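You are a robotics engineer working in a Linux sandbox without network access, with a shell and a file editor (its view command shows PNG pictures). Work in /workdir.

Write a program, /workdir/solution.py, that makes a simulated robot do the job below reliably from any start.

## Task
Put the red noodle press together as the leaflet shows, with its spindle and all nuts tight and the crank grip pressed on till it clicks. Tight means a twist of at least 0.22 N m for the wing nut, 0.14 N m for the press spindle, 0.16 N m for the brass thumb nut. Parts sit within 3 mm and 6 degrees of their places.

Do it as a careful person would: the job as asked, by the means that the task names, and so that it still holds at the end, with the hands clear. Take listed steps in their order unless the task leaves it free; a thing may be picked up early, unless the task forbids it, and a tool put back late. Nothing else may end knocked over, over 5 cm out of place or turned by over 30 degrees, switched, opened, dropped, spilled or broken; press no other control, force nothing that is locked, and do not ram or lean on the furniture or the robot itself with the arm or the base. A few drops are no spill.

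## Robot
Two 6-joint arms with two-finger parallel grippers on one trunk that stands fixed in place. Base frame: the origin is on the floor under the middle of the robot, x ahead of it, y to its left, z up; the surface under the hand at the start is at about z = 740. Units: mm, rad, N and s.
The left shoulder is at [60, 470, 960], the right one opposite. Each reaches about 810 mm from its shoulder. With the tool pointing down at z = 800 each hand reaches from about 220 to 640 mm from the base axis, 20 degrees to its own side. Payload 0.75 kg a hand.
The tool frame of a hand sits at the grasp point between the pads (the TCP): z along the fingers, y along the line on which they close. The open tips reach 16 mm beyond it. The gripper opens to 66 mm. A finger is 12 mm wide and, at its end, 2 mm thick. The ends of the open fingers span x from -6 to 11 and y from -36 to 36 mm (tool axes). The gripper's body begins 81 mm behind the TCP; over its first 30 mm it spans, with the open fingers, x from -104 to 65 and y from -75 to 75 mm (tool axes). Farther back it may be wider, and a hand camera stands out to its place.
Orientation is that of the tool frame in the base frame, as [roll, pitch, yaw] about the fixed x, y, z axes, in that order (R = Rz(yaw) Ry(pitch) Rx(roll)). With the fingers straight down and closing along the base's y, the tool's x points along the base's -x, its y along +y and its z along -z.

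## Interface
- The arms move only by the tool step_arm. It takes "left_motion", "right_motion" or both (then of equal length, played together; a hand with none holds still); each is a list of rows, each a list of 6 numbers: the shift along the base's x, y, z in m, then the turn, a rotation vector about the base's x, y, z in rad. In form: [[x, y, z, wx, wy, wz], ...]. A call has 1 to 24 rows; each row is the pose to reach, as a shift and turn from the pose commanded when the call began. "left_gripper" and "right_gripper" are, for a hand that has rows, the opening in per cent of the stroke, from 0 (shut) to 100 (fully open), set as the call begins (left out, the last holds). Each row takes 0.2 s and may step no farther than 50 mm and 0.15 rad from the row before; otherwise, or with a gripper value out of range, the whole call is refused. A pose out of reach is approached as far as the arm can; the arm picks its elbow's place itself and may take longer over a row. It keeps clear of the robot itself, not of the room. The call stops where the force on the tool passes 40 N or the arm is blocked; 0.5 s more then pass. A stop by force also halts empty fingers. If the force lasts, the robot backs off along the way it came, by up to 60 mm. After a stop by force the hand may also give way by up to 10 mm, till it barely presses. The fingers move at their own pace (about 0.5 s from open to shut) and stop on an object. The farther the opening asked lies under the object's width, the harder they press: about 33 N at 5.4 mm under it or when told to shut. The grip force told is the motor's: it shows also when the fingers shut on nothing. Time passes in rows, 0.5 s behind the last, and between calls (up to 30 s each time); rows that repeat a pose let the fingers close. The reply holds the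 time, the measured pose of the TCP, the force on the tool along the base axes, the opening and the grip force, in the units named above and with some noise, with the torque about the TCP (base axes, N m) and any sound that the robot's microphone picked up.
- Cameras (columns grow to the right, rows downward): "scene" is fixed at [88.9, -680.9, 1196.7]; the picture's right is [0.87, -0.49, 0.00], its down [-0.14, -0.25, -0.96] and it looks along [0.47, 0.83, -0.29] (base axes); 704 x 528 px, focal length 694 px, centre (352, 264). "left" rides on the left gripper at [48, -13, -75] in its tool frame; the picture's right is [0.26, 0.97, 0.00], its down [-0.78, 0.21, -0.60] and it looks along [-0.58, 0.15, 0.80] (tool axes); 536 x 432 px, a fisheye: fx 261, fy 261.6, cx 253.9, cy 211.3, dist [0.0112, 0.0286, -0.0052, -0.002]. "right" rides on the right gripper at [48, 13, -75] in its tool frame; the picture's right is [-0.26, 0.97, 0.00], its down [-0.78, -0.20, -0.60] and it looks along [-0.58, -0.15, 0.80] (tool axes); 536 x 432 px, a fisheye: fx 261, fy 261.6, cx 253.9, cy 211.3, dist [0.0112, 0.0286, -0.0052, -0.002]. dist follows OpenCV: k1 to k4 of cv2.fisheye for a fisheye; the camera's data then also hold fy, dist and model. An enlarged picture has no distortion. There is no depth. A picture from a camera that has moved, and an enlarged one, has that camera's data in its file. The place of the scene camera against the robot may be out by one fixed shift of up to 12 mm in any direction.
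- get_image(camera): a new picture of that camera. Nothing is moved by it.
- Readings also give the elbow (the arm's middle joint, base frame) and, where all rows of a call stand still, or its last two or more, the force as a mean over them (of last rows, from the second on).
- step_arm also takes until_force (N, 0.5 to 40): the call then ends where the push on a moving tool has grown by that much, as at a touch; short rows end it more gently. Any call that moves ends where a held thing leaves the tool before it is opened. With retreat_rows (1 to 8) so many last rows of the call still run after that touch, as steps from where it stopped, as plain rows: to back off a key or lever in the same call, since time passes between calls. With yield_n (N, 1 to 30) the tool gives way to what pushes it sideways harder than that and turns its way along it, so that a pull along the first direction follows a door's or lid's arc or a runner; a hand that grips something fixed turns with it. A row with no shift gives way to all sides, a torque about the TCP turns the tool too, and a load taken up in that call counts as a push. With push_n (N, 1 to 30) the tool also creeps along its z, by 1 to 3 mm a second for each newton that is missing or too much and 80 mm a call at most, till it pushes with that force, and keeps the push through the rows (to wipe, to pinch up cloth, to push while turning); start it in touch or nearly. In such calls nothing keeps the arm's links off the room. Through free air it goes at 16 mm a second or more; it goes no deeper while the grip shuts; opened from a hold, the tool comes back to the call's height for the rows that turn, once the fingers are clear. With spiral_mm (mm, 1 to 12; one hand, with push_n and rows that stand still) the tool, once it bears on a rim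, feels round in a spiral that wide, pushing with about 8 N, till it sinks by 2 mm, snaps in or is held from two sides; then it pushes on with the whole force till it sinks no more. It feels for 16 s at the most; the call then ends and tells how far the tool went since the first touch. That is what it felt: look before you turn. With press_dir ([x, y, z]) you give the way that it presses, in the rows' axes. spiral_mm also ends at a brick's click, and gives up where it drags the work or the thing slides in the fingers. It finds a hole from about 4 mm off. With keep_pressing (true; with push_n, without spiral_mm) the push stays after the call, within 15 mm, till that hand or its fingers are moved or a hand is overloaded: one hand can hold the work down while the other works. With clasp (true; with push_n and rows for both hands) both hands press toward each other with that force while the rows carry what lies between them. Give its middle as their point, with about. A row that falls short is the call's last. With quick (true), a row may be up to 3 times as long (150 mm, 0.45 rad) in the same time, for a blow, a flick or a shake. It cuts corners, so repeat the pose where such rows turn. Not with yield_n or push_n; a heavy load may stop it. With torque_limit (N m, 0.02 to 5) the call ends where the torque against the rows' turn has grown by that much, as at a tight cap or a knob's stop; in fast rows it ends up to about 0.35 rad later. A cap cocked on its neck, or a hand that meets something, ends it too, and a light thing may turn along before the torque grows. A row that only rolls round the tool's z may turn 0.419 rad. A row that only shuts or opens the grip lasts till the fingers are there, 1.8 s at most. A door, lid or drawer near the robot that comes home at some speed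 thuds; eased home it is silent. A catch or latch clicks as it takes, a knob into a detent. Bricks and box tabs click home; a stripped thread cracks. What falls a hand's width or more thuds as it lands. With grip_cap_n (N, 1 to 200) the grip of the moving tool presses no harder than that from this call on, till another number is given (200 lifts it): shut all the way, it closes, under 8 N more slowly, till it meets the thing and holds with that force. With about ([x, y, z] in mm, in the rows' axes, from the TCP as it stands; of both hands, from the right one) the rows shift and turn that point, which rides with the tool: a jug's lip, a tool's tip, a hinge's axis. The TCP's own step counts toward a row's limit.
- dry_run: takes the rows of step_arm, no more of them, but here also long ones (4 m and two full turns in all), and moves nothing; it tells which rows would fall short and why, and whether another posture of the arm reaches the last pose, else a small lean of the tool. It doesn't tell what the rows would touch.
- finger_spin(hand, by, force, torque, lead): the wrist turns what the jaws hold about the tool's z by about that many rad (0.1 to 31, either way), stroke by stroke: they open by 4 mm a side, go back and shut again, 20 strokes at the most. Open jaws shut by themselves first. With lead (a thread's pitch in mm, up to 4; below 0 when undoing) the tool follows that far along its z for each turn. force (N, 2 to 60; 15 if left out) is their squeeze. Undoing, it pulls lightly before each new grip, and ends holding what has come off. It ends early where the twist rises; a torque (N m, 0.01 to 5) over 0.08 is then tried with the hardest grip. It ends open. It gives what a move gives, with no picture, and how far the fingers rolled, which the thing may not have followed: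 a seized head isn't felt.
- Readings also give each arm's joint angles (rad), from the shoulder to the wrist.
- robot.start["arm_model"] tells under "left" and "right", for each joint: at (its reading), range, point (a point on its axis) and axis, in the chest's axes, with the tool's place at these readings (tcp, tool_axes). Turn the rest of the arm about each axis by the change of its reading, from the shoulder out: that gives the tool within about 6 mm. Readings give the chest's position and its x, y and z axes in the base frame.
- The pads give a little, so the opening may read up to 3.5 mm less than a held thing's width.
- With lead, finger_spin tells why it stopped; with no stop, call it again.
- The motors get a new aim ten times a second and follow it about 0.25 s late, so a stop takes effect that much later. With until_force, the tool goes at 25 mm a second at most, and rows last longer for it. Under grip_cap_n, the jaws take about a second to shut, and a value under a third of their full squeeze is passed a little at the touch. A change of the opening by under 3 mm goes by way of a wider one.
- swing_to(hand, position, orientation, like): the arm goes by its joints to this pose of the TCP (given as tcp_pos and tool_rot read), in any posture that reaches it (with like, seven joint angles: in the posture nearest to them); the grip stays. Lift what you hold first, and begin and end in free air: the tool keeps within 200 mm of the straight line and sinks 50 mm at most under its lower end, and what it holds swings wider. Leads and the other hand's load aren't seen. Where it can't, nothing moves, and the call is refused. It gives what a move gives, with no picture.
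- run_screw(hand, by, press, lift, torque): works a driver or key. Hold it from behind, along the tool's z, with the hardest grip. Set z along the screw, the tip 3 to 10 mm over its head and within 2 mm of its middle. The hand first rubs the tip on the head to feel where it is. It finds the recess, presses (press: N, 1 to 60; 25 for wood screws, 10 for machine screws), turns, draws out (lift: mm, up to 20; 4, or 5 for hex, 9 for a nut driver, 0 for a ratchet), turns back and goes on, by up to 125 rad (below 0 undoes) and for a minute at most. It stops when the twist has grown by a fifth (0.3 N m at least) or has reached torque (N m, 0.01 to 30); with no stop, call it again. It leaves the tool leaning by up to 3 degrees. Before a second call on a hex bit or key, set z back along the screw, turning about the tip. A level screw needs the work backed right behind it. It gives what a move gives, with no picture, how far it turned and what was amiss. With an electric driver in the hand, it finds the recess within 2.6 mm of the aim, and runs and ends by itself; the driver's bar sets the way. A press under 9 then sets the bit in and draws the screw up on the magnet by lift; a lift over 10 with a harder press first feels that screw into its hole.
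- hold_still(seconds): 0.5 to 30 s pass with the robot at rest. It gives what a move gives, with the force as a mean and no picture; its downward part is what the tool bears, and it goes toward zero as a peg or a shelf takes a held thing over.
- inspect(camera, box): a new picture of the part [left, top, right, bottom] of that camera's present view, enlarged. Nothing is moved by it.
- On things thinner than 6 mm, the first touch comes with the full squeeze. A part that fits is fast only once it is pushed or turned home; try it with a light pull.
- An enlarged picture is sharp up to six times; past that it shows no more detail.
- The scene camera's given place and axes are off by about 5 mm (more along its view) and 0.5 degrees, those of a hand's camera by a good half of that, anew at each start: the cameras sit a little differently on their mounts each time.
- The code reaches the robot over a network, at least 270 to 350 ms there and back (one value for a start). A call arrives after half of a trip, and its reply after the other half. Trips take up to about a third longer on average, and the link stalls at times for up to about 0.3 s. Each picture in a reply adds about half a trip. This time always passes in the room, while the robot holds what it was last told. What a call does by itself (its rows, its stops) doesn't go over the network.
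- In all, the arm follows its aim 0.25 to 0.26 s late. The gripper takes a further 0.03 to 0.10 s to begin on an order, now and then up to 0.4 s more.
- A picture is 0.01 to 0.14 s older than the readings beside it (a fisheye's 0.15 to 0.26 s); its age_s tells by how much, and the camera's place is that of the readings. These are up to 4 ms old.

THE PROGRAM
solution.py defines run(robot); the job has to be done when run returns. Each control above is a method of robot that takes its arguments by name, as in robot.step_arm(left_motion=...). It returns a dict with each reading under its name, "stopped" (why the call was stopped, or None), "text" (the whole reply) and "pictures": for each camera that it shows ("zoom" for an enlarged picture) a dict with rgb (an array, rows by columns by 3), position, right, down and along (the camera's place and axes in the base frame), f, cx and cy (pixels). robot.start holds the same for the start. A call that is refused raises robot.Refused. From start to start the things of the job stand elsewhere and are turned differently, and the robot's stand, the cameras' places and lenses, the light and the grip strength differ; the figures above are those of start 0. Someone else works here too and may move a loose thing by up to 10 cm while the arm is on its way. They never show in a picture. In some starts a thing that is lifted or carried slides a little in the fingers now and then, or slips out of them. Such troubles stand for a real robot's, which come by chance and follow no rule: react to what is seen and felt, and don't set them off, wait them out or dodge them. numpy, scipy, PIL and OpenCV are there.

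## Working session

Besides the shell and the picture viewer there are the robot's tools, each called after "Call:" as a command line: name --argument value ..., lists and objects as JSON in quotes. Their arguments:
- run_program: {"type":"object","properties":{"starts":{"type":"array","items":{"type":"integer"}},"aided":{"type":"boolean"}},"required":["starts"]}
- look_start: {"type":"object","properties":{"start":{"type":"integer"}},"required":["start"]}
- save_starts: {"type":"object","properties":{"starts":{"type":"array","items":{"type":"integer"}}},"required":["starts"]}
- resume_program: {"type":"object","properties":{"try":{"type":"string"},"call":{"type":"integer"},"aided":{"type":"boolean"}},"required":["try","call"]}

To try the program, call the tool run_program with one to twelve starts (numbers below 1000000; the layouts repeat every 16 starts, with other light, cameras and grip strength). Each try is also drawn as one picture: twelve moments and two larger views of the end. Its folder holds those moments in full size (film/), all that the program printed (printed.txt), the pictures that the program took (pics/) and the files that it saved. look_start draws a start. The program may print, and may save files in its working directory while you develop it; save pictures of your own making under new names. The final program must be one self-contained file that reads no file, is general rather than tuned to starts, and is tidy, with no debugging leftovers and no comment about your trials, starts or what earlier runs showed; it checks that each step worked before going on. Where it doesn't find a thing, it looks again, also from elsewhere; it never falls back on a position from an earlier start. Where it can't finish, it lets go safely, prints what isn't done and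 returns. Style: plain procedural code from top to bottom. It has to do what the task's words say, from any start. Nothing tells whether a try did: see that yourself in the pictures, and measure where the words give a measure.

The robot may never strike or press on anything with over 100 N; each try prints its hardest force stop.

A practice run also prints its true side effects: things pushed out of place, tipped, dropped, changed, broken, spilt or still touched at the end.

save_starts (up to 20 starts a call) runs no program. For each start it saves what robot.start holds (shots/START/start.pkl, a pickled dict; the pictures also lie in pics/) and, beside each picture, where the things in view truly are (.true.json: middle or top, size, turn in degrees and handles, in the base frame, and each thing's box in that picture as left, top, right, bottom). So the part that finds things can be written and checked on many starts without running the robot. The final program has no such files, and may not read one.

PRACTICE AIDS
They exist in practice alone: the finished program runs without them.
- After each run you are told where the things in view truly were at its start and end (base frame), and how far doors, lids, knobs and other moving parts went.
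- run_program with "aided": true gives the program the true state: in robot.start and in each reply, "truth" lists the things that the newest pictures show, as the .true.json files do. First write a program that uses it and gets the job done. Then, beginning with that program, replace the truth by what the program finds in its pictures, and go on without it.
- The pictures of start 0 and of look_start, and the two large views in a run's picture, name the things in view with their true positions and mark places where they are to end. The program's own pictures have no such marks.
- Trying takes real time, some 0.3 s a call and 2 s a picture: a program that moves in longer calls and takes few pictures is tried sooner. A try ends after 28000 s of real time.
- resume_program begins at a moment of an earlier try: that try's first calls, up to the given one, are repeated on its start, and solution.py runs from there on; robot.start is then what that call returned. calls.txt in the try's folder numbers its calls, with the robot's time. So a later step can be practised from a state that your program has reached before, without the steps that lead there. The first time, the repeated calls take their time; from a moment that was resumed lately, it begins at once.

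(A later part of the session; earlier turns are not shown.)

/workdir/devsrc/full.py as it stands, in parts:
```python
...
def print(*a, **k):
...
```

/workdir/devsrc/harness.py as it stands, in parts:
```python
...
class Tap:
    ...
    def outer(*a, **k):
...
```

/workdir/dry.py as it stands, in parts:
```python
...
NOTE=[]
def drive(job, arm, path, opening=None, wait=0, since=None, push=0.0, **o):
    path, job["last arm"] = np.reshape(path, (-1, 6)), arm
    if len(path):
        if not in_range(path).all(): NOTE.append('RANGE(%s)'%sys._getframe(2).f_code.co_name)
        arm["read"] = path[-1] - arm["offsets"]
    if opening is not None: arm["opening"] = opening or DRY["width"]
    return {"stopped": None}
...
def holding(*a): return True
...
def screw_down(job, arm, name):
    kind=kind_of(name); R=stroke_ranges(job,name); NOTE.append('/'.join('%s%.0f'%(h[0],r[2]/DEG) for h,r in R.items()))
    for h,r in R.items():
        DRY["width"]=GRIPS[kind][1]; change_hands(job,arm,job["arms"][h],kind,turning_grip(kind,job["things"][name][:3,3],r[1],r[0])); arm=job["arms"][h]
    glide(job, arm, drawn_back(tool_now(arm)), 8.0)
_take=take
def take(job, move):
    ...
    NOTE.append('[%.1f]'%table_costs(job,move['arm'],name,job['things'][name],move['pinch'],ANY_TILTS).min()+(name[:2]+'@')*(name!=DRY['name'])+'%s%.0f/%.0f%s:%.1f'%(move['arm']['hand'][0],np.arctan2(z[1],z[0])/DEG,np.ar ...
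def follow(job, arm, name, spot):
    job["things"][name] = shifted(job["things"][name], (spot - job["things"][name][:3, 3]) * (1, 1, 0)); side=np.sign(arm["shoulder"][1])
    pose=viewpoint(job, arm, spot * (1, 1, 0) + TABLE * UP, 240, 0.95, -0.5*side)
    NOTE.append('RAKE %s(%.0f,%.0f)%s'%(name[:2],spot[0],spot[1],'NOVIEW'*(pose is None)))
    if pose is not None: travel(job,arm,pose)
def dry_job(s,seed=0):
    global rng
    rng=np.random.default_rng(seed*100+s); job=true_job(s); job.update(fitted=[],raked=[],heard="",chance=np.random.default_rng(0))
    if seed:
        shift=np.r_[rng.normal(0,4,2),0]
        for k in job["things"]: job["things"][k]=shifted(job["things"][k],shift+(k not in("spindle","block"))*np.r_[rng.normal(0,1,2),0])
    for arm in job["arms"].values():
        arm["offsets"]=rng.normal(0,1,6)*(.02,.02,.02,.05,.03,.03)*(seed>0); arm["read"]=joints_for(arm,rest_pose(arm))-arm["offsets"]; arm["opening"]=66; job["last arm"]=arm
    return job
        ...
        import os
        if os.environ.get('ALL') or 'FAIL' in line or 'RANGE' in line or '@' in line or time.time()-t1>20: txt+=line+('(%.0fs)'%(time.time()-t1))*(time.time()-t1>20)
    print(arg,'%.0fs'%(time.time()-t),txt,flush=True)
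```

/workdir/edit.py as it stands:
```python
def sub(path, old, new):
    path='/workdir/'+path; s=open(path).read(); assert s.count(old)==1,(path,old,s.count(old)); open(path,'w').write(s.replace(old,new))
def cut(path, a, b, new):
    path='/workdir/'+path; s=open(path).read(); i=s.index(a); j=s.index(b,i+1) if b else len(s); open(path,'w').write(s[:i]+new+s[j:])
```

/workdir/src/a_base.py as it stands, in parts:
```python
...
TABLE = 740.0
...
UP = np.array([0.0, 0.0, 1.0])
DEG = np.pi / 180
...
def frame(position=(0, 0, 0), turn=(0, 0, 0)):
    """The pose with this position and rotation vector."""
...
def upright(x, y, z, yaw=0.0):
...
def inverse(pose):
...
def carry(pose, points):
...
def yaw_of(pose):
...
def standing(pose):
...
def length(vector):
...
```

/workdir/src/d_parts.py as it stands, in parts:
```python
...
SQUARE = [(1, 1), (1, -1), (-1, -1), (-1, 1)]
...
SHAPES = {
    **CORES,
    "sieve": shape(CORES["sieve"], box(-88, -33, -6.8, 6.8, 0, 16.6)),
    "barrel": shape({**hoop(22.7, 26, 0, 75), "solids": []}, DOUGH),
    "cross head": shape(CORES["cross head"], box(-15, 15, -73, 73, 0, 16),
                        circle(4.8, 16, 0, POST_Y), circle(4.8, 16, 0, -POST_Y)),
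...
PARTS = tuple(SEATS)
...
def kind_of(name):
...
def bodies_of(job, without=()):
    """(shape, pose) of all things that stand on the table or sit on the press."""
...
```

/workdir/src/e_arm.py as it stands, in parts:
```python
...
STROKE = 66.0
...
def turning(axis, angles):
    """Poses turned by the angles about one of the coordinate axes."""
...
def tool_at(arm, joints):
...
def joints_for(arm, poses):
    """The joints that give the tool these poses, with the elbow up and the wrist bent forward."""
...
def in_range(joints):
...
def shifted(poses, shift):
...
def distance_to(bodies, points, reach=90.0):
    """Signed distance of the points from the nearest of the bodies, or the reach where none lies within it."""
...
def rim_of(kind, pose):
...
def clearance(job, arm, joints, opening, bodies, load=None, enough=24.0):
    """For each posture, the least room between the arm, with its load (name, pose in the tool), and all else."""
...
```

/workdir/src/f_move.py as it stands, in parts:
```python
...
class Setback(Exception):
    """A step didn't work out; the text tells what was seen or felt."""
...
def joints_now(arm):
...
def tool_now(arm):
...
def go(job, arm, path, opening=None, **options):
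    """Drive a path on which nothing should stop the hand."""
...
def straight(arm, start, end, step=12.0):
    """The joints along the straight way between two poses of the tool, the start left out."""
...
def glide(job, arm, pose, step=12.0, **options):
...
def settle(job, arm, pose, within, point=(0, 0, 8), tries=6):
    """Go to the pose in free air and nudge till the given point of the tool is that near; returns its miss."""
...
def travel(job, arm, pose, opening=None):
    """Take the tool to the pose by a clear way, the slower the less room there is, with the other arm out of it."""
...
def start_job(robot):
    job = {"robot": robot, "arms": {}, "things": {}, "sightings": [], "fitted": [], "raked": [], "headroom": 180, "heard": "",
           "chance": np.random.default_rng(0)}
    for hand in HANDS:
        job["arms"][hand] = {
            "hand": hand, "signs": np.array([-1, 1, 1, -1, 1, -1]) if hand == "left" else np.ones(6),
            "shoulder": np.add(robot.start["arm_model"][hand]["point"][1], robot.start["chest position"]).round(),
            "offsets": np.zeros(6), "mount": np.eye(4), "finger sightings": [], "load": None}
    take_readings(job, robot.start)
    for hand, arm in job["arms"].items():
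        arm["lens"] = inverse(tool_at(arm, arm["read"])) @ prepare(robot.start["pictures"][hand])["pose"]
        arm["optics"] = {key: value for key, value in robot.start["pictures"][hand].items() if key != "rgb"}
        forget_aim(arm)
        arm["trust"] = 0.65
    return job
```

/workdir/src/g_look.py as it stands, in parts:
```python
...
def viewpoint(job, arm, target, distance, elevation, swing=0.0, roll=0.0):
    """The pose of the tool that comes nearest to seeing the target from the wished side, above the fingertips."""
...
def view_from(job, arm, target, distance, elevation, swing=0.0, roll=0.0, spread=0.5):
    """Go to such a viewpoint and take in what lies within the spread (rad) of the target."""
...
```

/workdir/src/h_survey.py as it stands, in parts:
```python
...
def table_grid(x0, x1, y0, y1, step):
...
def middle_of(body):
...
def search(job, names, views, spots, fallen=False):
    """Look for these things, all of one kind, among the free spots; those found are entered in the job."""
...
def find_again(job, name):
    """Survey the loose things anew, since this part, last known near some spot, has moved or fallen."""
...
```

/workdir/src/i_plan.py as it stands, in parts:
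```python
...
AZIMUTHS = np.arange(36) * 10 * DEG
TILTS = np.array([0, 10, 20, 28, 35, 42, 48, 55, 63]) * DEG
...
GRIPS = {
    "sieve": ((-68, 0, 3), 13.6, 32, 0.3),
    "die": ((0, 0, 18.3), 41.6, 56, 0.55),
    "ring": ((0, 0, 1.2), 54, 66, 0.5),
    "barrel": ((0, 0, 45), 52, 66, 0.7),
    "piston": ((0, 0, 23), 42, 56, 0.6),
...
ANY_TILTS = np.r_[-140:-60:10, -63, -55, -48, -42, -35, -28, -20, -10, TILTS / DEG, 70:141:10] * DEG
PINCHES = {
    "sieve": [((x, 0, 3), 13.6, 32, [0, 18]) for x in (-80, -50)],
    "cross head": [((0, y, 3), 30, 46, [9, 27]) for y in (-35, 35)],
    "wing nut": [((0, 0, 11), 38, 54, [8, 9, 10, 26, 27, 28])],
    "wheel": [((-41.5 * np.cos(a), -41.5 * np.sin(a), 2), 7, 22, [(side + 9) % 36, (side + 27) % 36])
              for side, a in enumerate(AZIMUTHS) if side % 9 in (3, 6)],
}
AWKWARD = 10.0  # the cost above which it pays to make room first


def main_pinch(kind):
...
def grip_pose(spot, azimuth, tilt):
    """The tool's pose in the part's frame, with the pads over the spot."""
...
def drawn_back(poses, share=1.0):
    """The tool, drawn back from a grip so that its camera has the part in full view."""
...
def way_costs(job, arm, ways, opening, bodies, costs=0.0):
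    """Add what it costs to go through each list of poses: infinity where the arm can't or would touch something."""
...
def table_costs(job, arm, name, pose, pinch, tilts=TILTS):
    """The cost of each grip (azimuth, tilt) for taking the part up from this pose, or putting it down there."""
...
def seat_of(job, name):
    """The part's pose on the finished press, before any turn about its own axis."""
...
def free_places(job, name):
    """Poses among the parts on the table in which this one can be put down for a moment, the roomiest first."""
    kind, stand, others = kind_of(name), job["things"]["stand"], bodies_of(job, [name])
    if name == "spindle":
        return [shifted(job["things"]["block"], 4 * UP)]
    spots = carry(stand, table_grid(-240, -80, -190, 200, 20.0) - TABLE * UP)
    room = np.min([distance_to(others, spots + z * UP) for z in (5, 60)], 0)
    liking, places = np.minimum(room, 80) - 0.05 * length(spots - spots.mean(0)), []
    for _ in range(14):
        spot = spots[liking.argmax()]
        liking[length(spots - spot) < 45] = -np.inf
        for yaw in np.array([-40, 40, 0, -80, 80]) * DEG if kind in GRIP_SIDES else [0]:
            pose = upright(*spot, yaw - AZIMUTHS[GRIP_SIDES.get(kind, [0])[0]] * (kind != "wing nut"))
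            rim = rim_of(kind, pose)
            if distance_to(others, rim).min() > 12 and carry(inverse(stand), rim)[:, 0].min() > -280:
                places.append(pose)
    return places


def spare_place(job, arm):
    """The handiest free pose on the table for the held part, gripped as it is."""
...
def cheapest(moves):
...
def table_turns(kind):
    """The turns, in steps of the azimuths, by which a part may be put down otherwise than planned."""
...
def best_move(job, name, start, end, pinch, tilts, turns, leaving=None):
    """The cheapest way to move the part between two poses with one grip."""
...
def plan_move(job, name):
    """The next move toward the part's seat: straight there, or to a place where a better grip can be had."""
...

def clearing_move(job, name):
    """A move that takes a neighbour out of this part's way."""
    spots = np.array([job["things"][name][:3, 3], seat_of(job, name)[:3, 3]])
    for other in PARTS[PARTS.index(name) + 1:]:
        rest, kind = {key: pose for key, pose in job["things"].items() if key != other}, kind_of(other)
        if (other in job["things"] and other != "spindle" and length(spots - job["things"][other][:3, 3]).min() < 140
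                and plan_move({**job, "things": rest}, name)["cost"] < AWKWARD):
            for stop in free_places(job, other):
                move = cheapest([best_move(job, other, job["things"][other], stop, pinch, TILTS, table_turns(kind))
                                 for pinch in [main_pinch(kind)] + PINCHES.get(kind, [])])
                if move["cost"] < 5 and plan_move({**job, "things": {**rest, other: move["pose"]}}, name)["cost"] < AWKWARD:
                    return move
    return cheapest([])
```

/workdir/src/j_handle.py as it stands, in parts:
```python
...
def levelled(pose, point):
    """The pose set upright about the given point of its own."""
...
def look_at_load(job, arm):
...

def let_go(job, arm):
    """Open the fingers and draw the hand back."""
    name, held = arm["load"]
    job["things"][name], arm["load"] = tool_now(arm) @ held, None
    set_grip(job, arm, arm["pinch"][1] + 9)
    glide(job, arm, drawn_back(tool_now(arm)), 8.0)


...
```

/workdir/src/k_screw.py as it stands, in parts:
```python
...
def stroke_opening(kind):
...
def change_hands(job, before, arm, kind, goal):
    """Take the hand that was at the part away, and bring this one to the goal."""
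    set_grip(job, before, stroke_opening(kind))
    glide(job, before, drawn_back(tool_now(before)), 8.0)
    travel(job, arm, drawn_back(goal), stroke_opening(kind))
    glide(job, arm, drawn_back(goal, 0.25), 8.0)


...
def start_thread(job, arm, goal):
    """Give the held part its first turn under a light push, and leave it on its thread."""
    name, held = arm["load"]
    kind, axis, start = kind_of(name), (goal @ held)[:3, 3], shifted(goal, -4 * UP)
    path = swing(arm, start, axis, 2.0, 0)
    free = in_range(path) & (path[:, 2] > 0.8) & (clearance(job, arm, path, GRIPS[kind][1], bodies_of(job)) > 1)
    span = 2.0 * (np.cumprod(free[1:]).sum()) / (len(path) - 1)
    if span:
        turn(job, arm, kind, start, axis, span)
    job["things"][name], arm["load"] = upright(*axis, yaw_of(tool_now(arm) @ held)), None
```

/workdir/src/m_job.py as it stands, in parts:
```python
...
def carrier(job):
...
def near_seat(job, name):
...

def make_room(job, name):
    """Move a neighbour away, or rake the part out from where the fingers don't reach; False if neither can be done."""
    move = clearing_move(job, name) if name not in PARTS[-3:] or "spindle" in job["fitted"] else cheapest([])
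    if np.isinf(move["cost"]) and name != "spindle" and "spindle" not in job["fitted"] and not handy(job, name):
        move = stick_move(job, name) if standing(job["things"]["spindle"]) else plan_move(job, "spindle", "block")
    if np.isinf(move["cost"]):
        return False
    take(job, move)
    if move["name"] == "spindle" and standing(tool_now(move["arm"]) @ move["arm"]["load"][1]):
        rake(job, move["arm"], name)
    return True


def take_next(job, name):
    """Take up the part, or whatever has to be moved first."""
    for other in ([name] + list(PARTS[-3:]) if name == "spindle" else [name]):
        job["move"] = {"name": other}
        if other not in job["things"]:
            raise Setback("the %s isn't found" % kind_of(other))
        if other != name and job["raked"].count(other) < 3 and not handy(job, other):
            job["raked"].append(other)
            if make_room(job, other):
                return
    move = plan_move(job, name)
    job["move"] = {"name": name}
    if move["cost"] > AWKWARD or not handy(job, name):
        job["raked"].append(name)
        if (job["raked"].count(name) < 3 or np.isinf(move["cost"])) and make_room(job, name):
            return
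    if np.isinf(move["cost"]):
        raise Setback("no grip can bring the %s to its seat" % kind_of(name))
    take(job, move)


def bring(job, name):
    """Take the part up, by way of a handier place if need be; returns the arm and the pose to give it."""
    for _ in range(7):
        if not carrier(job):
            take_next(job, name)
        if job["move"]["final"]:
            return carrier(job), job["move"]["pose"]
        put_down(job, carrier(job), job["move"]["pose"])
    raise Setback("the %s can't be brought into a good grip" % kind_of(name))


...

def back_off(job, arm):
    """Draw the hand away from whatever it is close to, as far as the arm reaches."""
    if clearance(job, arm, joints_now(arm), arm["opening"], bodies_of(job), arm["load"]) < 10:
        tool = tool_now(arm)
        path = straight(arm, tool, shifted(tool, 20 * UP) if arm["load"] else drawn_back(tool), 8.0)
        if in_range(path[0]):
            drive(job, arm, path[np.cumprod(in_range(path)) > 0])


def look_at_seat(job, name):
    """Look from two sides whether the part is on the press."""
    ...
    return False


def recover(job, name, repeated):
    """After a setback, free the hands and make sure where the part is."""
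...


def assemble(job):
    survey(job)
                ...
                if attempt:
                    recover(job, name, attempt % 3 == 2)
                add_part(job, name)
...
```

```bash
cd /workdir && cat > src/l_rake.py <<'E'
# ---------------------------------------------------------------- making room
# Behind the stand the fingers don't reach the table, but the spindle, held as a stick, does.

# Where the stick can be set into a part to drag it, and the room it has there; other parts are pushed.
HOOKS = {"ring": ([(0, 0, 1.5)], 16), "sieve": ([(0, 0, 7)], 26),
         "wheel": ([(18.6 * a, 18.6 * b, 1.5) for a, b in SQUARE], 7)}
PUSH_GAP = 8.0
RAKE_WAYS = turning(2, AZIMUTHS[::3] + 5 * DEG)[:, :3, 0]
# The stick's tip goes a little ahead, so that it tips nothing over; it may also lean aside.
STICK_LEANS = np.array([[frame(turn=(8 * np.cross(way, UP) + aside * way) * DEG) for aside in (0, 20, -20)]
                        for way in RAKE_WAYS])


def handy(job, name):
    """Whether a hand can take the part up from the table with room to spare."""
    kind, pose = kind_of(name), job["things"][name]
    return any(table_costs(job, arm, name, pose, pinch, TILTS if standing(pose) else ANY_TILTS).min() < 2.2
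               for pinch in [main_pinch(kind)] + PINCHES.get(kind, []) for arm in job["arms"].values())


def openness(job, name, spot):
    """From how many sides a hand could take the part up at this spot."""
    middle, _, opening, _ = GRIPS[kind_of(name)]
    grips = shifted(grip_pose(middle * UP, AZIMUTHS[:, None], TILTS[4:7]), spot * (1, 1, 0) + TABLE * UP)
    return max((way_costs(job, arm, [grips, drawn_back(grips)], opening, bodies_of(job, [name])) < 1.6).any(1).sum()
               for arm in job["arms"].values())


def stick_starts(kind, pose):
    """Where the stick's tip may come down (choice, way, 3), and how far it goes before the part moves."""
    if kind in HOOKS:
        return carry(pose, HOOKS[kind][0])[:, None] + 0 * RAKE_WAYS, HOOKS[kind][1]
    middle = carry(pose, middle_of(SHAPES[kind])) * (1, 1, 0) + (TABLE + 1.5) * UP
    rim = rim_of(kind, pose) - middle
    behind = np.where(abs(np.cross(RAKE_WAYS[:, None], rim)[..., 2]) < 12, -RAKE_WAYS @ rim.T, 0).max(1)
    return (middle - (behind[:, None] + 5 + PUSH_GAP) * RAKE_WAYS)[None], PUSH_GAP


def rake_strokes(job, arm, name, pose, held):
    """(cost, the part's shift, the tool's poses) for each way in which this hand can rake the part from the pose."""
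    kind, others = kind_of(name), bodies_of(job, [name, "spindle"])
    shifts, (starts, gap), rim = RAKE_WAYS * (45 if kind in HOOKS else 28), stick_starts(kind, pose), rim_of(kind, pose)
    room = distance_to(others, rim + np.multiply.outer((0, 0.5, 1), shifts)[:, :, None], 20.0).min(-1)
    ends, rise = starts + shifts + gap * RAKE_WAYS, (rim[:, 2].max() - TABLE + 14) * UP
    tips = np.stack([starts + rise, starts, ends, ends + rise - 4 * RAKE_WAYS])[..., None, None, :]
    sticks = tips[1:3] + np.arange(5, 100, 10)[:, None] * STICK_LEANS[:, :, None, :3, 2]
    free = (distance_to(others, sticks, 11.0).min((0, -1)) > 10) & (room.min(0) > min(room[0, 0] - 0.5, 5))[:, None]
    turns = turning(2, np.arctan2(*(pose[:3, 3] - arm["shoulder"])[1::-1]) + np.arange(-6, 7) * 10 * DEG)
    poses = shifted(STICK_LEANS[:, :, None] @ turns @ turning(2, -yaw_of(inverse(held))) @ inverse(held), tips + UP)
    costs = np.where(free, (0, 0.4, 0.4), np.inf)[..., None] + np.zeros(len(turns))
    costs += way_costs(job, arm, list(poses), GRIPS["spindle"][1], others + [(SHAPES[kind], pose)], costs)
    best = [np.unravel_index(costs[:, way].argmin(), costs[:, way].shape) for way in range(len(shifts))]
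    return [(costs[choice, way, lean, side] + 3 / max(room[2, way], 2), shifts[way], poses[:, choice, way, lean, side])
            for way, (choice, lean, side) in enumerate(best) if np.isfinite(costs[choice, way, lean, side])]


def stick_moves(job):
    """For each hand that can, the move that takes the spindle from its block with the flattest grip, and back."""
    pose, pinch, moves = levelled(job["things"]["spindle"], 0 * UP), main_pinch("spindle"), {}
    for hand, arm in job["arms"].items():
        for tilt, costs in zip(TILTS, table_costs(job, arm, "spindle", pose, pinch).T):
            if costs.min() < 1.5:
                moves[hand] = {"name": "spindle", "arm": arm, "pinch": pinch, "pose": pose, "final": False,
                               "grip": grip_pose(pinch[0], AZIMUTHS[costs.argmin()], tilt)}
    return moves


def plan_rake(job, name, moves, busy=None):
    """Search for the cheapest series of strokes to an open place; returns the first one's move, with its poses."""
    start, seen, sides, best = job["things"][name], set(), {}, {"cost": np.inf}
    queue = [(3.0 * (hand != busy), 0 * UP, hand, None) for hand in moves]
    while queue and len(seen) < 250:
        cost, shift, hand, first = queue.pop(np.argmin([entry[0] for entry in queue]))
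        cell = tuple(np.rint(shift[:2] / 17))
        if cost >= best["cost"] or (cell, hand) in seen:
            continue
        seen.add((cell, hand))
        if cell not in sides:
            sides[cell] = openness(job, name, start[:3, 3] + shift)
        if first and sides[cell] > max(sides[0, 0], 1):
            best = cheapest([best, {**first, "cost": cost + 1.2 * max(6 - sides[cell], 0)}])
        if sides[cell] < 6 or not first:
            queue += [(cost + 3, shift, other, first) for other in moves if other != hand]
            queue += [(cost + toll, shift + step, hand, first or {**moves[hand], "stroke": poses, "shift": step})
                      for toll, step, poses in rake_strokes(job, job["arms"][hand], name, shifted(start, shift),
                                                            inverse(moves[hand]["grip"]))]
    return best


def follow(job, arm, name, shift):
    """Find the raked part anew, which should have gone by this shift."""
    expected, views, side = shifted(job["things"][name], shift), [], np.sign(arm["shoulder"][1])
    x, y = expected[:2, 3]
    for elevation, swing in ((0.95, -0.5), (0.8, -0.8), (1.1, 0.0)):
        job["things"][name] = expected
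        view = view_from(job, arm, np.array([x, y, TABLE]), 240, elevation, side * swing, spread=0.4)
        views += [view] if view else []
        del job["things"][name]
        search(job, [name], views, table_grid(x - 70, x + 70, y - 70, y + 70, 4.0), len(views) > 1)
        if name in job["things"]:
            return
    raise Setback("the %s isn't seen where it was raked" % kind_of(name))


def rake(job, name, move):
    """Take the spindle and drag or push the part with it, for as long as this hand is the best for it."""
    arm, moves, shift = move["arm"], stick_moves(job), 0 * UP
    take(job, move)
    for _ in range(10):
        follow(job, arm, name, shift)
        if handy(job, name) and openness(job, name, job["things"][name][:3, 3]) > 4:
            break
        plan = plan_rake(job, name, moves, arm["hand"])
        if plan.get("arm") is not arm:
            break
        travel(job, arm, plan["stroke"][0])
        look_at_load(job, arm)
        tip, shift = arm["load"][1][:3, 3], plan["shift"]
        slip = carry(plan["stroke"][1], inverse(move["grip"])[:3, 3]) - carry(plan["stroke"][1], tip)
        _, start, end, above = shifted(plan["stroke"], slip)
        glide(job, arm, shifted(start, 5 * UP), 6.0)
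        settle(job, arm, start, 1.2, tip, 3)
        go(job, arm, np.r_[straight(arm, start, end, 5.0), straight(arm, end, above, 8.0)])


def ready(job, name):
    """Whether the part is handy and, if it is the next one, has a good way to its seat."""
    return handy(job, name) and (name != PARTS[len(job["fitted"])] or plan_move(job, name)["cost"] < 10)


def raking_move(job, name):
    if name == "spindle" or "spindle" in job["fitted"] or "spindle" not in job["things"] or handy(job, name):
        return cheapest([])
    return plan_rake(job, name, stick_moves(job))


def aside_move(job, name):
    """The cheapest move that puts a part down in a free place, upright."""
    kind, pose = kind_of(name), job["things"][name]
    return cheapest([best_move(job, name, pose, stop, pinch, TILTS if standing(pose) else ANY_TILTS, table_turns(kind))
                     for stop in free_places(job, name)[:12] for pinch in [main_pinch(kind)] + PINCHES.get(kind, [])])


def make_room(job, name):
    """Take up a neighbour that is in the part's way, or rake the part out; False if neither would help."""
    if "spindle" in job["things"] and "spindle" not in job["fitted"] and not standing(job["things"]["spindle"]):
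        best = aside_move(job, "spindle")
    else:
        best = raking_move(job, name)
    spots = np.array([job["things"][name][:3, 3]] + [job["things"]["stand"][:3, 3]] * (name == "sieve"))
    for other in PARTS[len(job["fitted"]):]:
        if other in job["things"] and other not in (name, "spindle") and length(spots - job["things"][other][:3, 3]).min() < 170:
            trial = {**job, "things": {key: pose for key, pose in job["things"].items() if key != other}}
            cost = 3 + (0 if ready(trial, name) else raking_move(trial, name)["cost"])
            if cost < best["cost"] and handy(job, other):
                move = aside_move(job, other)
                best = {**move, "cost": cost} if np.isfinite(move["cost"]) else best
    if "stroke" in best:
        rake(job, name, best)
    elif np.isfinite(best["cost"]):
        take(job, best)
    return np.isfinite(best["cost"])


E
python3 - <<'E'
from edit import *
cut('src/i_plan.py','\n\ndef clearing_move(',None,'\n\n')
sub('src/i_plan.py','AWKWARD = 10.0  # the cost above which it pays to make room first\n','')
sub('src/i_plan.py','''    spots = carry(stand, table_grid(-240, -80, -190, 200, 20.0) - TABLE * UP)
''','''    spots = table_grid(-240, -80, -190, 200, 20.0) - TABLE * UP
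    spots = carry(stand, spots[(abs(spots[:, 1]) > 100) | (name == "sieve" or "sieve" in job["fitted"])])
''')
cut('src/m_job.py','def make_room(','def bring(','''def take_next(job, name):
    """Take up the part, or whatever has to be moved first; the spindle rakes for later parts before it is fitted."""
    for other in [name] + list(PARTS[-3:]) * (name == "spindle"):
        job["move"] = {"name": other}
        if other not in job["things"]:
            raise Setback("the %s isn't found" % kind_of(other))
        if job["cleared"].count(other) < 6 and not ready(job, other) and make_room(job, other):
            job["cleared"].append(other)
            return
    job["move"], move = {"name": name}, plan_move(job, name)
    if np.isinf(move["cost"]):
        raise Setback("no grip can bring the %s to its seat" % kind_of(name))
    take(job, move)


''')
sub('src/m_job.py','for _ in range(7):','for _ in range(12):')
sub('src/f_move.py','"raked": []','"cleared": []')
sub('dry.py','raked=[]','cleared=[]')
cut('dry.py','def follow(','def dry_job(','''def follow(job, arm, name, shift):
    job["things"][name] = shifted(job["things"][name], shift); side=np.sign(arm["shoulder"][1]); spot=job["things"][name][:3,3]
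    pose=viewpoint(job, arm, spot * (1, 1, 0) + TABLE * UP, 240, 0.95, -0.5*side)
    NOTE.append('%s(%.0f,%.0f)%s'%(name[:2],spot[0],spot[1],'NOVIEW'*(pose is None)))
    if pose is not None: travel(job,arm,pose)
''')
E
(timeout 550 python3 dry.py 0 3 6 7 2 5 > /tmp/d1.txt 2>&1 & timeout 550 python3 dry.py 9 10 11 15 8 > /tmp/d2.txt 2>&1; wait); cat /tmp/d1.txt /tmp/d2.txt
```

```text
0 37s  |rig [0.9]sp@l-30/63:6.1 ri(622,34) ri(641,75) ri(637,120) ri(656,160) ri(652,205) [0.9]l1/42:2.4
3 34s  |pin FAIL no grip can bring  |wi1 [0.6]sp@r130/63:5.5 wi(633,-71) wi(658,-83) wi(661,-111) wi(663,-139) [1.0]r0/48:3.7 l100/r75
6 52s  |crd [0.9]sp@l-30/63:3.8 cr(259,272) cr(271,297) [0.7]l-93/35:1.5
7 69s  |spe [0.9]l-30/63:13.7 th(611,68) th(613,40) th(616,12) [0.6]r-40/63:9.2 th(641,0) th(644,-28) th(646,-55) th(634,-81) [0.9]l-40/48:1.2 l115/r50(38s)
2 54s  |wi2 [0.9]sp@l-30/63:12.6 wi(642,40) wi(630,15) [0.6]sp@r-40/63:8.5 wi(602,12) wi(618,-11) wi(621,-39) wi(623,-67) [1.0]r61/48:3.2 l85/r85(31s)
5 55s  |sie [0.7]wi@l-10/10:3.0 [0.6]l74/10:1.4 |spe [0.6]r-40/63:3.6 wh(622,-61) wh(648,-98) wh(652,-143) [0.9]l-30/63:9.6 th(633,78) th(608,90) th(605,118) th(628,134) th(651,150) [0.9]l-40/48:1.2 l115/r50(25s)
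9 138s  |rig [0.7]ba@l-17/10:8.0 [0.6]sp@l-0/63:5.0 ri(602,195) ri(639,221) ri(635,266) ri(631,310) [0.8]l-78/42:2.2(39s) |spe [0.6]r110/63:5.5 wh(561,15) wh(587,-22) wh(591,-67) wh(617,-104) wh(642,-140) [0.6]l-20/35:1.0 l140(77s)
10 64s  |rig [0.7]ba@l-25/10:8.3 [0.9]sp@l-30/63:5.3 ri(631,79) ri(627,124) ri(623,169) ri(597,206) [0.8]l-78/42:2.0(32s)
11 32s 
15 184s  |wi2 [0.6]sp@r110/63:6.5 wi(560,-47) wi(576,-70) wi(592,-93) wi(608,-116) wi(624,-139) wi(640,-162) wi(656,-185) [1.0]r-6/35:5.9 [0.6]l-0/28:2.3 l130/r15(76s) |spe [0.6]r110/63:6.1 wh(583,44) wh(587,-1) wh(591,-46) wh(617,-83) wh(642,-119) wh(668,-156) wh(631,-182) wh(635,-227) [0.6]l-20/35:1.0 l140(83s)
8 71s  |wi1 [0.6]sp@l-0/63:8.9 wi(596,165) wi(594,193) wi(591,221) wi(589,249) wi(586,277) [0.8]l-99/28:2.5 l140 |spe [0.6]r110/63:4.8 wh(591,-20) wh(617,-57) wh(643,-94) wh(668,-131) wh(672,-175) [0.6]l-20/35:1.0 l140(33s)
```

```bash
cd /workdir && python3 - <<'E'
from edit import *
cut('src/l_rake.py',"# The stick's tip goes",'def openness(','''# The stick's tip goes ahead, so that it tips nothing over; it may also lean aside, at a cost.
LEANS = np.array([(8, 0, 0), (8, 20, 0.4), (8, -20, 0.4), (24, 0, 0.5), (22, 22, 0.8), (22, -22, 0.8)])
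STICK_LEANS = np.array([[frame(turn=(ahead * np.cross(way, UP) + aside * way) * DEG) for ahead, aside, _ in LEANS]
                        for way in RAKE_WAYS])


def without(job, *names):
    return {**job, "things": {name: pose for name, pose in job["things"].items() if name not in names}}


def in_its_turn(job, name):
    """The job with only those loose things left that will still lie there when this part is due."""
    return without(job, *PARTS[len(job["fitted"]):PARTS.index(name)])


def handy(job, name):
    """Whether a hand can take the part up from the table with some room to spare."""
    kind, pose, job = kind_of(name), job["things"][name], in_its_turn(job, name)
    return any(table_costs(job, arm, name, pose, pinch, TILTS if standing(pose) else ANY_TILTS).min() < 3.2
               for pinch in [main_pinch(kind)] + PINCHES.get(kind, []) for arm in job["arms"].values())


''')
sub('src/l_rake.py','''    middle, _, opening, _ = GRIPS[kind_of(name)]
''','''    (middle, _, opening, _), job = GRIPS[kind_of(name)], in_its_turn(job, name)
''')
sub('src/l_rake.py','''    room = distance_to(others, rim + np.multiply.outer((0, 0.5, 1), shifts)[:, :, None], 20.0).min(-1)
''','''    rims = rim + np.multiply.outer((0, 0.5, 1), shifts)[:, :, None]
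    inside = (165, 270) - abs(carry(inverse(job["things"]["stand"]), rims)[..., :2] + (60, 15)) + (60, 15)
    room = np.minimum(distance_to(others, rims, 20.0), inside.min(-1)).min(-1)
''')
sub('src/l_rake.py','np.where(free, (0, 0.4, 0.4), np.inf)','np.where(free, LEANS[:, 2], np.inf)')
sub('src/l_rake.py','''            trial = {**job, "things": {key: pose for key, pose in job["things"].items() if key != other}}
''','''            trial = without(job, other)
''')
sub('src/l_rake.py','if cost < best["cost"] and handy(job, other):','if cost < best["cost"]:')
sub('src/l_rake.py','''    inside = (165, 270) - abs(carry(inverse(job["things"]["stand"]), rims)[..., :2] + (60, 15)) + (60, 15)
    room = np.minimum(distance_to(others, rims, 20.0), inside.min(-1)).min(-1)
''','''    x, y, _ = np.moveaxis(carry(inverse(job["things"]["stand"]), rims), -1, 0)
    room = np.minimum.reduce([distance_to(others, rims, 20.0), 170 - x, x + 285, 290 - abs(y)]).min(-1)
''')
sub('dry.py',"'@' in line or","'@' in line or '(' in line or")
E
(timeout 550 python3 dry.py 3 6 7 5 > /tmp/d1.txt 2>&1 & timeout 550 python3 dry.py 9 11 15 8 > /tmp/d2.txt 2>&1; wait); cat /tmp/d1.txt /tmp/d2.txt
```

```text
3 31s  |pin FAIL no grip can bring  |wi1 [0.6]sp@r130/63:5.5 wi(633,-71) wi(649,-94) wi(652,-122) [1.0]r20/35:5.0 RANGE(travel) l100/r75
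6 54s  |spe [0.6]r-40/63:9.6 cr(605,19) cr(630,7) cr(602,5) cr(580,-11) cr(568,-37) [0.9]l-40/48:1.2 l115/r50
7 53s  |spe [0.9]l-30/63:13.1 th(611,68) th(613,40) th(616,12) th(618,-16) [0.9]l-40/48:1.2 l115/r50
5 50s  |sie [0.7]wi@l-10/10:3.0 [0.6]l74/10:1.4 |spe [0.9]l-30/63:9.7 th(633,78) th(608,90) th(605,118) th(628,134) th(651,150) [0.9]l-40/48:1.2 l115/r50(21s)
9 44s  |rig [0.7]ba@l-17/10:8.1 [0.6]sp@l-0/63:5.1 ri(602,195) ri(639,221) ri(635,266) ri(631,310) [0.8]l-78/42:2.2(28s)
11 32s  |spe [0.6]r-40/63:7.1 th(620,5) th(592,3) th(608,-20) th(611,-48) [0.9]l-40/48:1.2 l115/r50
15 143s  |wi2 [0.6]sp@r110/63:7.1 wi(560,-47) wi(535,-35) wi(519,-12) wi(516,16) wi(500,39) wi(475,50) wi(449,62) [0.7]l-6/28:2.3 l130/r15(68s) |spe [0.6]r110/63:7.4 wh(583,44) wh(587,-1) [0.6]l-20/35:1.0 l140(51s)
8 42s  |wi1 [0.6]sp@l-0/63:8.9 wi(596,165) wi(594,193) wi(591,221) wi(589,249) wi(586,277) [0.8]l-99/28:2.5 l140(22s)
```

```bash
cd /workdir && cat > /tmp/t3.py <<'E'
import pickle,glob,numpy as np
R=[]
for f in glob.glob('/workdir/runs/02[012]_*/trace.pkl')+glob.glob('/workdir/runs/01[4-9]_*/trace.pkl'):
    for c,n,k,r in pickle.load(open(f,'rb'))['readings']:
        for h in('left','right'):
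            if h+'_motion' in k: R.append((r[h+'_joint angles'][3],np.linalg.norm(r[h+'_force']),'force' in str(r.get('stopped'))))
R=np.array(R)
for a,b in ((0,.6),(.6,.7),(.7,.8),(.8,.9),(.9,1),(1,1.2),(1.2,1.5),(1.5,3)):
    m=(R[:,0]>a)&(R[:,0]<=b)
    if m.any(): print(a,b,m.sum(),np.percentile(R[m,1],[50,90,100]).round(),R[m,2].sum())
E
python3 /tmp/t3.py; grep -h STOPPED runs/0[12]*/log.txt | cut -c1-150 | head -20
cat > /tmp/t1.py <<'E'
exec(open('/workdir/dry.py').read().split('if __name__')[0])
job=dry_job(3)
for name in PARTS[:4]: job['things'][name]=seat_of(job,name); job['fitted'].append(name)
m=stick_moves(job); print(m.keys())
for h in m: print(h,[(round(float(c),1),s[:2].round()) for c,s,_ in rake_strokes(job,job['arms'][h],'piston',job['things']['piston'],inverse(m[h]['grip']))])
for d in (0,15,30,45,60): print(d,openness(job,'piston',job['things']['piston'][:3,3]+(0,d,0)),end=';')
for other in ('cross head','wing nut 1','wing nut 2'): print(other,raking_move(without(job,other),'piston')['cost'],aside_move(job,other)['cost'])
E
python3 /tmp/t1.py
```

```text
0 0.6 43 [ 6. 14. 22.] 0.0
0.6 0.7 36 [11. 17. 19.] 0.0
0.7 0.8 37 [11. 17. 20.] 1.0
0.8 0.9 175 [ 9. 14. 29.] 1.0
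0.9 1 376 [10. 13. 16.] 1.0
1 1.2 477 [10. 12. 20.] 0.0
1.2 1.5 608 [ 7. 10. 23.] 0.0
1.5 3 534 [ 5.  8. 14.] 0.0
  40   99.2 STOPPED stopped in row 1 (right hand): the held thing left the tool; the commanded pose is now the measured one
 272  513.8 STOPPED stopped in row 8 (left hand): the held thing left the tool; the commanded pose is now the measured one
 296  669.1 STOPPED stopped in row 12 (left hand): the torque grew by the amount asked; the commanded pose is now the measured one
 299  674.8 STOPPED stopped in row 7 (left hand): the force on the tool passed its limit at 55 N (the readings are from after the stop); the commanded
 312  718.5 STOPPED stopped in row 7 (left hand): the force on the tool passed its limit at 40 N (the readings are from after the stop); the commanded
 317  728.3 STOPPED stopped in row 1 (left hand): the force on the tool passed its limit at 54 N (the readings are from after the stop); the commanded
 315  704.3 STOPPED stopped in row 1 (left hand): the held thing left the tool; the commanded pose is now the measured one
 364  805.6 STOPPED stopped in row 14 (left hand): the held thing left the tool; the commanded pose is now the measured one
 374  818.6 STOPPED stopped in row 4 (left hand): the held thing left the tool; the commanded pose is now the measured one
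  63  146.2 STOPPED stopped in row 7 (right hand): the held thing left the tool; the commanded pose is now the measured one
 121  265.8 STOPPED stopped in row 10 (left hand): the held thing left the tool; the commanded pose is now the measured one
dict_keys(['right'])
right [(2.3, array([-2., 28.])), (3.1, array([-16.,  23.]))]
0 0;15 0;30 2;45 3;60 4;cross head inf 1.5250888233433244
wing nut 1 inf inf
wing nut 2 inf 1.2517396620890289
```

```bash
cd /workdir && python3 - <<'E'
from edit import *
sub('src/l_rake.py','''def rake_strokes(job, arm, name, pose, held):
    """(cost, the part's shift, the tool's poses) for each way in which this hand can rake the part from the pose."""
''','''def rake_strokes(job, arm, name, pose, held, run):
    """(cost, the part's shift, the tool's poses) for each way in which this hand can rake the part so far."""
''')
sub('src/l_rake.py','RAKE_WAYS * (45 if kind in HOOKS else 28)','RAKE_WAYS * run')
sub('src/l_rake.py','''            queue += [(cost + toll, shift + step, hand, first or {**moves[hand], "stroke": poses, "shift": step})
                      for toll, step, poses in rake_strokes(job, job["arms"][hand], name, shifted(start, shift),
                                                            inverse(moves[hand]["grip"]))]
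''','''            queue += [(cost + toll, shift + step, hand, first or {**moves[hand], "stroke": poses, "shift": step})
                      for run in (longest, longest / 2)[:1 if first else 2] for toll, step, poses in rake_strokes(
                          job, moves[hand]["arm"], name, shifted(start, shift), inverse(moves[hand]["grip"]), run)]
''')
sub('src/l_rake.py','''    queue = [(3.0 * (hand != busy)''','''    longest = 48 if kind_of(name) in HOOKS else 21 + GRIPS[kind_of(name)][1] / 2
    queue = [(3.0 * (hand != busy)''')
sub('src/l_rake.py','if first and sides[cell] > max(sides[0, 0], 1):','if first and sides[cell] > sides[0, 0]:')
sub('src/l_rake.py','cost + 1.2 * max(6 - sides[cell], 0)','cost + 0.4 * max(6 - sides[cell], 0) ** 2')
sub('dry.py',"        arm[\"read\"] = path[-1]","        if path[:,2].min()<0.62: NOTE.append('ELB')\n        arm[\"read\"] = path[-1]")
E
(timeout 580 python3 dry.py 3 3.1 6.1 7.1 5.1 2.1 0.1 > /tmp/d1.txt 2>&1 & timeout 580 python3 dry.py 9.1 11.1 15.1 8.1 10.1 > /tmp/d2.txt 2>&1; wait); cat /tmp/d1.txt /tmp/d2.txt
```

```text
3 35s  |pin FAIL no grip can bring  |wi1 [0.6]sp@r130/63:5.5 wi(633,-71) wi(650,-95) wi(652,-124) [1.0]r10/42:4.9 l100/r75
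3.1 33s  |pin FAIL no grip can bring  |wi1 [0.6]sp@r130/63:5.5 wi(636,-77) wi(653,-100) wi(656,-129) [1.0]r20/35:4.9 ELB l95/r75
6.1 38s  |crd [0.9]sp@l-30/63:4.0 cr(263,273) cr(266,237) cr(295,258) [0.6]l87/42:1.3 |spe [0.6]r-40/63:9.7 cr(609,21) cr(635,9) cr(652,-15) cr(654,-44) cr(625,-46) [0.9]l-40/48:1.2 l115/r50
7.1 67s  |spe [0.9]l-30/63:12.0 th(612,61) th(632,33) th(618,2) [0.6]r-40/63:6.3 th(637,-26) th(603,-29) th(606,-64) [0.9]l-30/55:1.3 l115/r50(31s)
5.1 50s  |sie [0.7]wi@l-10/10:3.0 [0.6]l74/10:1.4 |spe [0.8]l-20/63:7.3 th(634,83) th(614,111) th(594,140) th(609,171) [0.8]l-30/48:1.2 l120/r45
2.1 54s  |wi2 [0.8]sp@l-20/63:12.8 wi(643,50) wi(631,23) wi(633,-5) [0.6]sp@r120/63:6.4 wi(636,-34) wi(624,-61) [1.1]r61/48:3.8 l90/r75(32s)
0.1 36s  |rig [0.8]sp@l-30/63:6.9 ri(620,35) ELB ri(630,56) ri(626,104) ri(621,152) ri(642,195) [0.8]l1/42:2.2
9.1 39s  |rig [0.7]ba@l-17/10:7.6 [0.6]sp@l-0/63:4.6 ri(606,199) ri(626,242) ri(646,286) [0.8]l-68/42:2.2(24s) |wi1 [0.7]l-120/28:2.3 l140 RANGE(glide) ELB |spe [0.6]l-20/35:1.0 l140 RANGE(glide) ELB
11.1 35s  |spe [0.6]r-40/63:6.3 th(619,3) th(639,-26) th(642,-60) th(645,-94) [0.9]l-40/48:1.2 l115/r50
15.1 145s  |wi1 [0.6]l-110/28:2.3 l140 RANGE(glide) ELB RANGE(travel) |wi2 [0.6]sp@r110/63:7.0 wi(564,-54) wi(551,-48) wi(535,-25) wi(518,-1) wi(501,23) wi(475,35) wi(449,48) wi(420,45) [0.7]l-6/28:2.3 l125/r25(68s) |spe [0.6]r110/63:6.8 wh(587,37) wh(589,13) wh(579,-9) [0.6]l-10/42:1.0 l135 ELB(52s)
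8.1 36s  |wi1 [0.6]sp@l-0/63:12.4 wi(606,167) wi(604,196) wi(601,225) wi(599,254) wi(596,283) [0.7]l-89/28:2.3 l140 ELB
10.1 41s  |rig [0.7]ba@l-25/10:8.2 [0.9]sp@l-30/63:5.2 ri(631,79) ri(627,127) ri(623,175) [0.8]l-68/42:2.0(22s)
```

```bash
cd /workdir && cat > /tmp/t1.py <<'E'
exec(open('/workdir/dry.py').read().split('if __name__')[0])
job=dry_job(3)
for name in PARTS[:4]: job['things'][name]=seat_of(job,name); job['fitted'].append(name)
m=stick_moves(job); arm=job['arms']['right']; P=job['things']['piston']
for run in (21,42):
  print(run,[(round(float(c),1),s[:2].round(),p[1][:3,2].round(1)) for c,s,p in rake_strokes(job,arm,'piston',P,inverse(m['right']['grip']),run)])
print([(round(float(c),1),s[:2].round()) for c,s,p in rake_strokes(job,arm,'piston',shifted(P,(-2,21,0)),inverse(m['right']['grip']),21)])
for dx in (0,-15,-30):
  print(dx,[(int(openness(job,'piston',P[:3,3]+(dx,d,0))),round(float(min(table_costs(job,a,'piston',shifted(P,(dx,d,0)),main_pinch('piston')).min() for a in job['arms'].values())),1)) for d in (0,10,20,30,40,50)])
E
python3 /tmp/t1.py
```

```text
21 [(2.0, array([-2., 21.]), array([ 0.5,  0.7, -0.5])), (2.0, array([-12.,  17.]), array([ 0.5,  0.8, -0.3]))]
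42 []
[]
0 [(0, inf), (0, 2.5), (1, 1.5), (2, 1.0), (2, 1.0), (4, 0.9)]
-15 [(0, inf), (0, 6.2), (0, 1.6), (1, 1.1), (2, 0.9), (3, 0.9)]
-30 [(0, inf), (0, inf), (0, inf), (0, 2.9), (1, 1.2), (4, 0.8)]
```

```bash
cd /workdir && python3 - <<'E'
from edit import *
sub('src/l_rake.py','''    return max((way_costs(job, arm, [grips, drawn_back(grips)], opening, bodies_of(job, [name])) < 1.6).any(1).sum()
               for arm in job["arms"].values())
''','''    costs = [way_costs(job, arm, [grips, drawn_back(grips)], opening, bodies_of(job, [name])) for arm in job["arms"].values()]
    return np.interp(np.min(costs, 2), (1.2, 2.5), (1, 0)).sum(1).max()
''')
sub('src/l_rake.py','sides[cell] > sides[0, 0]:','sides[cell] > sides[0, 0] + 0.5:')
sub('src/l_rake.py','(longest, longest / 2)[:1 if first else 2]','(longest, 0.6 * longest, 0.35 * longest)[:1 if first else 3]')
sub('src/l_rake.py','''shift[:2] / 17))''','''shift[:2] / 14))''')
sub('src/j_handle.py','''def let_go(job, arm):''','''def draw_back(job, arm):
    """Draw the hand back from a grip, or lift its load, as far as the arm reaches."""
    tool = tool_now(arm)
    path = straight(arm, tool, shifted(tool, 20 * UP) if arm["load"] else drawn_back(tool), 8.0)
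    if in_range(path[0]):
        go(job, arm, path[np.cumprod(in_range(path)) > 0])


def let_go(job, arm):''')
sub('src/j_handle.py','''    glide(job, arm, drawn_back(tool_now(arm)), 8.0)''','''    draw_back(job, arm)''')
sub('src/k_screw.py','''    glide(job, before, drawn_back(tool_now(before)), 8.0)''','''    draw_back(job, before)''')
sub('src/k_screw.py','''    glide(job, arm, drawn_back(tool_now(arm)), 8.0)''','''    draw_back(job, arm)''')
sub('src/k_screw.py','''    span = 2.0 *''','''    free &= joints_for(arm, drawn_back(tool_at(arm, path)))[:, 2] > 0.7
    span = 2.0 *''')
sub('dry.py','''    glide(job, arm, drawn_back(tool_now(arm)), 8.0)''','''    draw_back(job, arm)''')
cut('src/m_job.py','def back_off(','def look_at_seat(','''def back_off(job, arm):
    if clearance(job, arm, joints_now(arm), arm["opening"], bodies_of(job), arm["load"]) < 10:
        draw_back(job, arm)


''')
cut('src/m_job.py','def recover(','def assemble(','''def recover(job, repeated):
    """After a setback, free the hands and make sure where the part is that they dealt with."""
    name, arm = job["move"]["name"], carrier(job)
    if arm and holding(arm):
        back_off(job, arm)
        if repeated:
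            job["move"].update(pose=spare_place(job, arm), final=False)
        return
    if arm:
        job["things"][name], arm["load"] = tool_now(arm) @ arm["load"][1], None
    for arm in job["arms"].values():
        if arm["opening"] < min(GRIPS[kind_of(name)][1] + 7, 60):
            drive(job, arm, [], min(stroke_opening(kind_of(name)), STROKE), wait=1)
        back_off(job, arm)
    if not (name == PARTS[len(job["fitted"])] and near_seat(job, name) and look_at_seat(job, name)):
        find_again(job, name)


''')
sub('src/m_job.py','recover(job, name, attempt % 3 == 2)','recover(job, attempt % 3 == 2)')
E
sed -n '/^def add_part/,$p' src/m_job.py | head -30
(timeout 580 python3 dry.py 3 3.1 3.2 6.2 7.2 5.2 2.2 0.2 > /tmp/d1.txt 2>&1 & timeout 580 python3 dry.py 9.1 11.2 15.1 8.2 10.2 > /tmp/d2.txt 2>&1; wait); cat /tmp/d1.txt /tmp/d2.txt
```

```text
def add_part(job, name):
    """Do what is left to do for this part, and check that it sits as it should."""
    kind = kind_of(name)
    if not (near_seat(job, name) and (kind in THREADS or seated(job, name))):
        arm, seat = bring(job, name)
        job["heard"] = ""
        goal = slide_in(job, arm, seat) if name == "sieve" else fit_part(job, arm, seat)
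        if name == "crank grip":
            press_on(job, arm, goal)
        if kind in THREADS:
            start_thread(job, arm, goal)
        else:
            let_go(job, arm)
    if kind in THREADS:
        screw_down(job, job["last arm"], name)
    if not sight_seated(job, job["last arm"], name):
        raise Setback("the %s isn't seen in its seat" % kind)
    if not seated(job, name):
        raise Setback("the %s isn't home" % kind)


def back_off(job, arm):
    if clearance(job, arm, joints_now(arm), arm["opening"], bodies_of(job), arm["load"]) < 10:
        draw_back(job, arm)


def look_at_seat(job, name):
    """Look from two sides whether the part is on the press."""
    spot = job["things"][name][:3, 3]
    for arm in (job["last arm"], other_arm(job, job["last arm"])):
3 42s  |pin [0.6]sp@r130/63:16.0 pi(621,18) pi(619,43) [1.1]l-69/48:2.7 |wi1 [0.6]sp@r130/63:5.5 wi(633,-71) wi(649,-78) wi(651,-107) [1.1]r20/35:5.1 RANGE(travel) ELB l100/r75
3.1 37s  |pin [0.6]sp@r130/63:15.5 pi(625,15) pi(622,40) [1.2]l-59/55:2.9 |wi1 [0.6]sp@r130/63:5.5 wi(636,-77) wi(653,-100) wi(656,-129) [1.0]r20/35:4.9 ELB l95/r75
3.2 45s  |pin [0.6]sp@r130/63:12.4 pi(618,18) pi(616,43) [1.1]l-69/48:2.7 |wi1 [0.6]sp@r130/63:5.4 wi(633,-72) wi(621,-98) wi(637,-122) [1.1]r10/35:5.7 ELB l100/r75
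6.2 43s  |spe [0.6]r-40/63:9.1 cr(607,18) cr(623,11) cr(639,-13) cr(610,-16) cr(613,-45) [0.9]l-30/55:1.2 l115/r50(23s)
7.2 67s  |spe [0.9]l-30/63:12.1 th(614,61) th(634,33) th(620,2) [0.6]r-40/63:6.5 th(639,-26) th(605,-29) th(608,-64) [0.9]l-30/55:1.3 l110/r50(38s)
5.2 59s  |sie [0.7]wi@l-10/10:3.0 [0.6]l74/20:1.4 |spe [0.8]l-20/63:7.2 th(630,85) th(611,113) th(639,133) th(636,167) [0.8]l-30/48:1.2 l120/r40(28s)
2.2 61s  |wi2 [0.9]sp@l-30/63:12.7 wi(651,36) wi(638,10) wi(641,-19) [0.6]sp@r-40/63:6.1 wi(643,-48) wi(646,-77) [1.1]r51/48:3.4 l90/r80(37s)
0.2 55s  |rig [0.9]sp@l-30/63:7.8 ri(624,30) ri(637,56) ri(632,104) ri(628,152) ri(649,195) [0.9]l1/42:2.2(33s)
9.1 51s  |rig [0.7]ba@l-17/10:7.6 [0.6]sp@l-0/63:4.6 ri(606,199) ri(626,242) ri(646,286) [0.8]l-68/42:2.2(34s)
11.2 37s  |spe [0.6]r-40/63:6.1 th(615,5) th(635,-24) th(638,-58) th(607,-43) [0.8]l-40/48:1.2 l120/r50
15.1 205s  |wi2 [0.6]sp@r110/63:6.8 wi(564,-54) wi(548,-31) wi(531,-7) wi(522,-3) wi(505,21) wi(479,33) wi(453,46) [0.7]l-16/28:2.3 l125/r25(94s) |spe [0.6]r110/63:7.5 wh(587,37) wh(597,23) wh(599,-6) [0.6]l-10/42:1.0 l135(80s)
8.2 50s  |wi1 [0.6]sp@l-0/63:8.3 wi(595,160) wi(592,189) wi(589,218) wi(587,247) wi(584,276) [0.7]l-89/28:2.3 l140(29s)
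10.2 57s  |rig [0.7]ba@l-25/10:8.2 [0.9]sp@l-30/63:5.2 ri(625,77) ri(621,125) ri(617,173) [0.8]l-68/42:2.0(35s)
```

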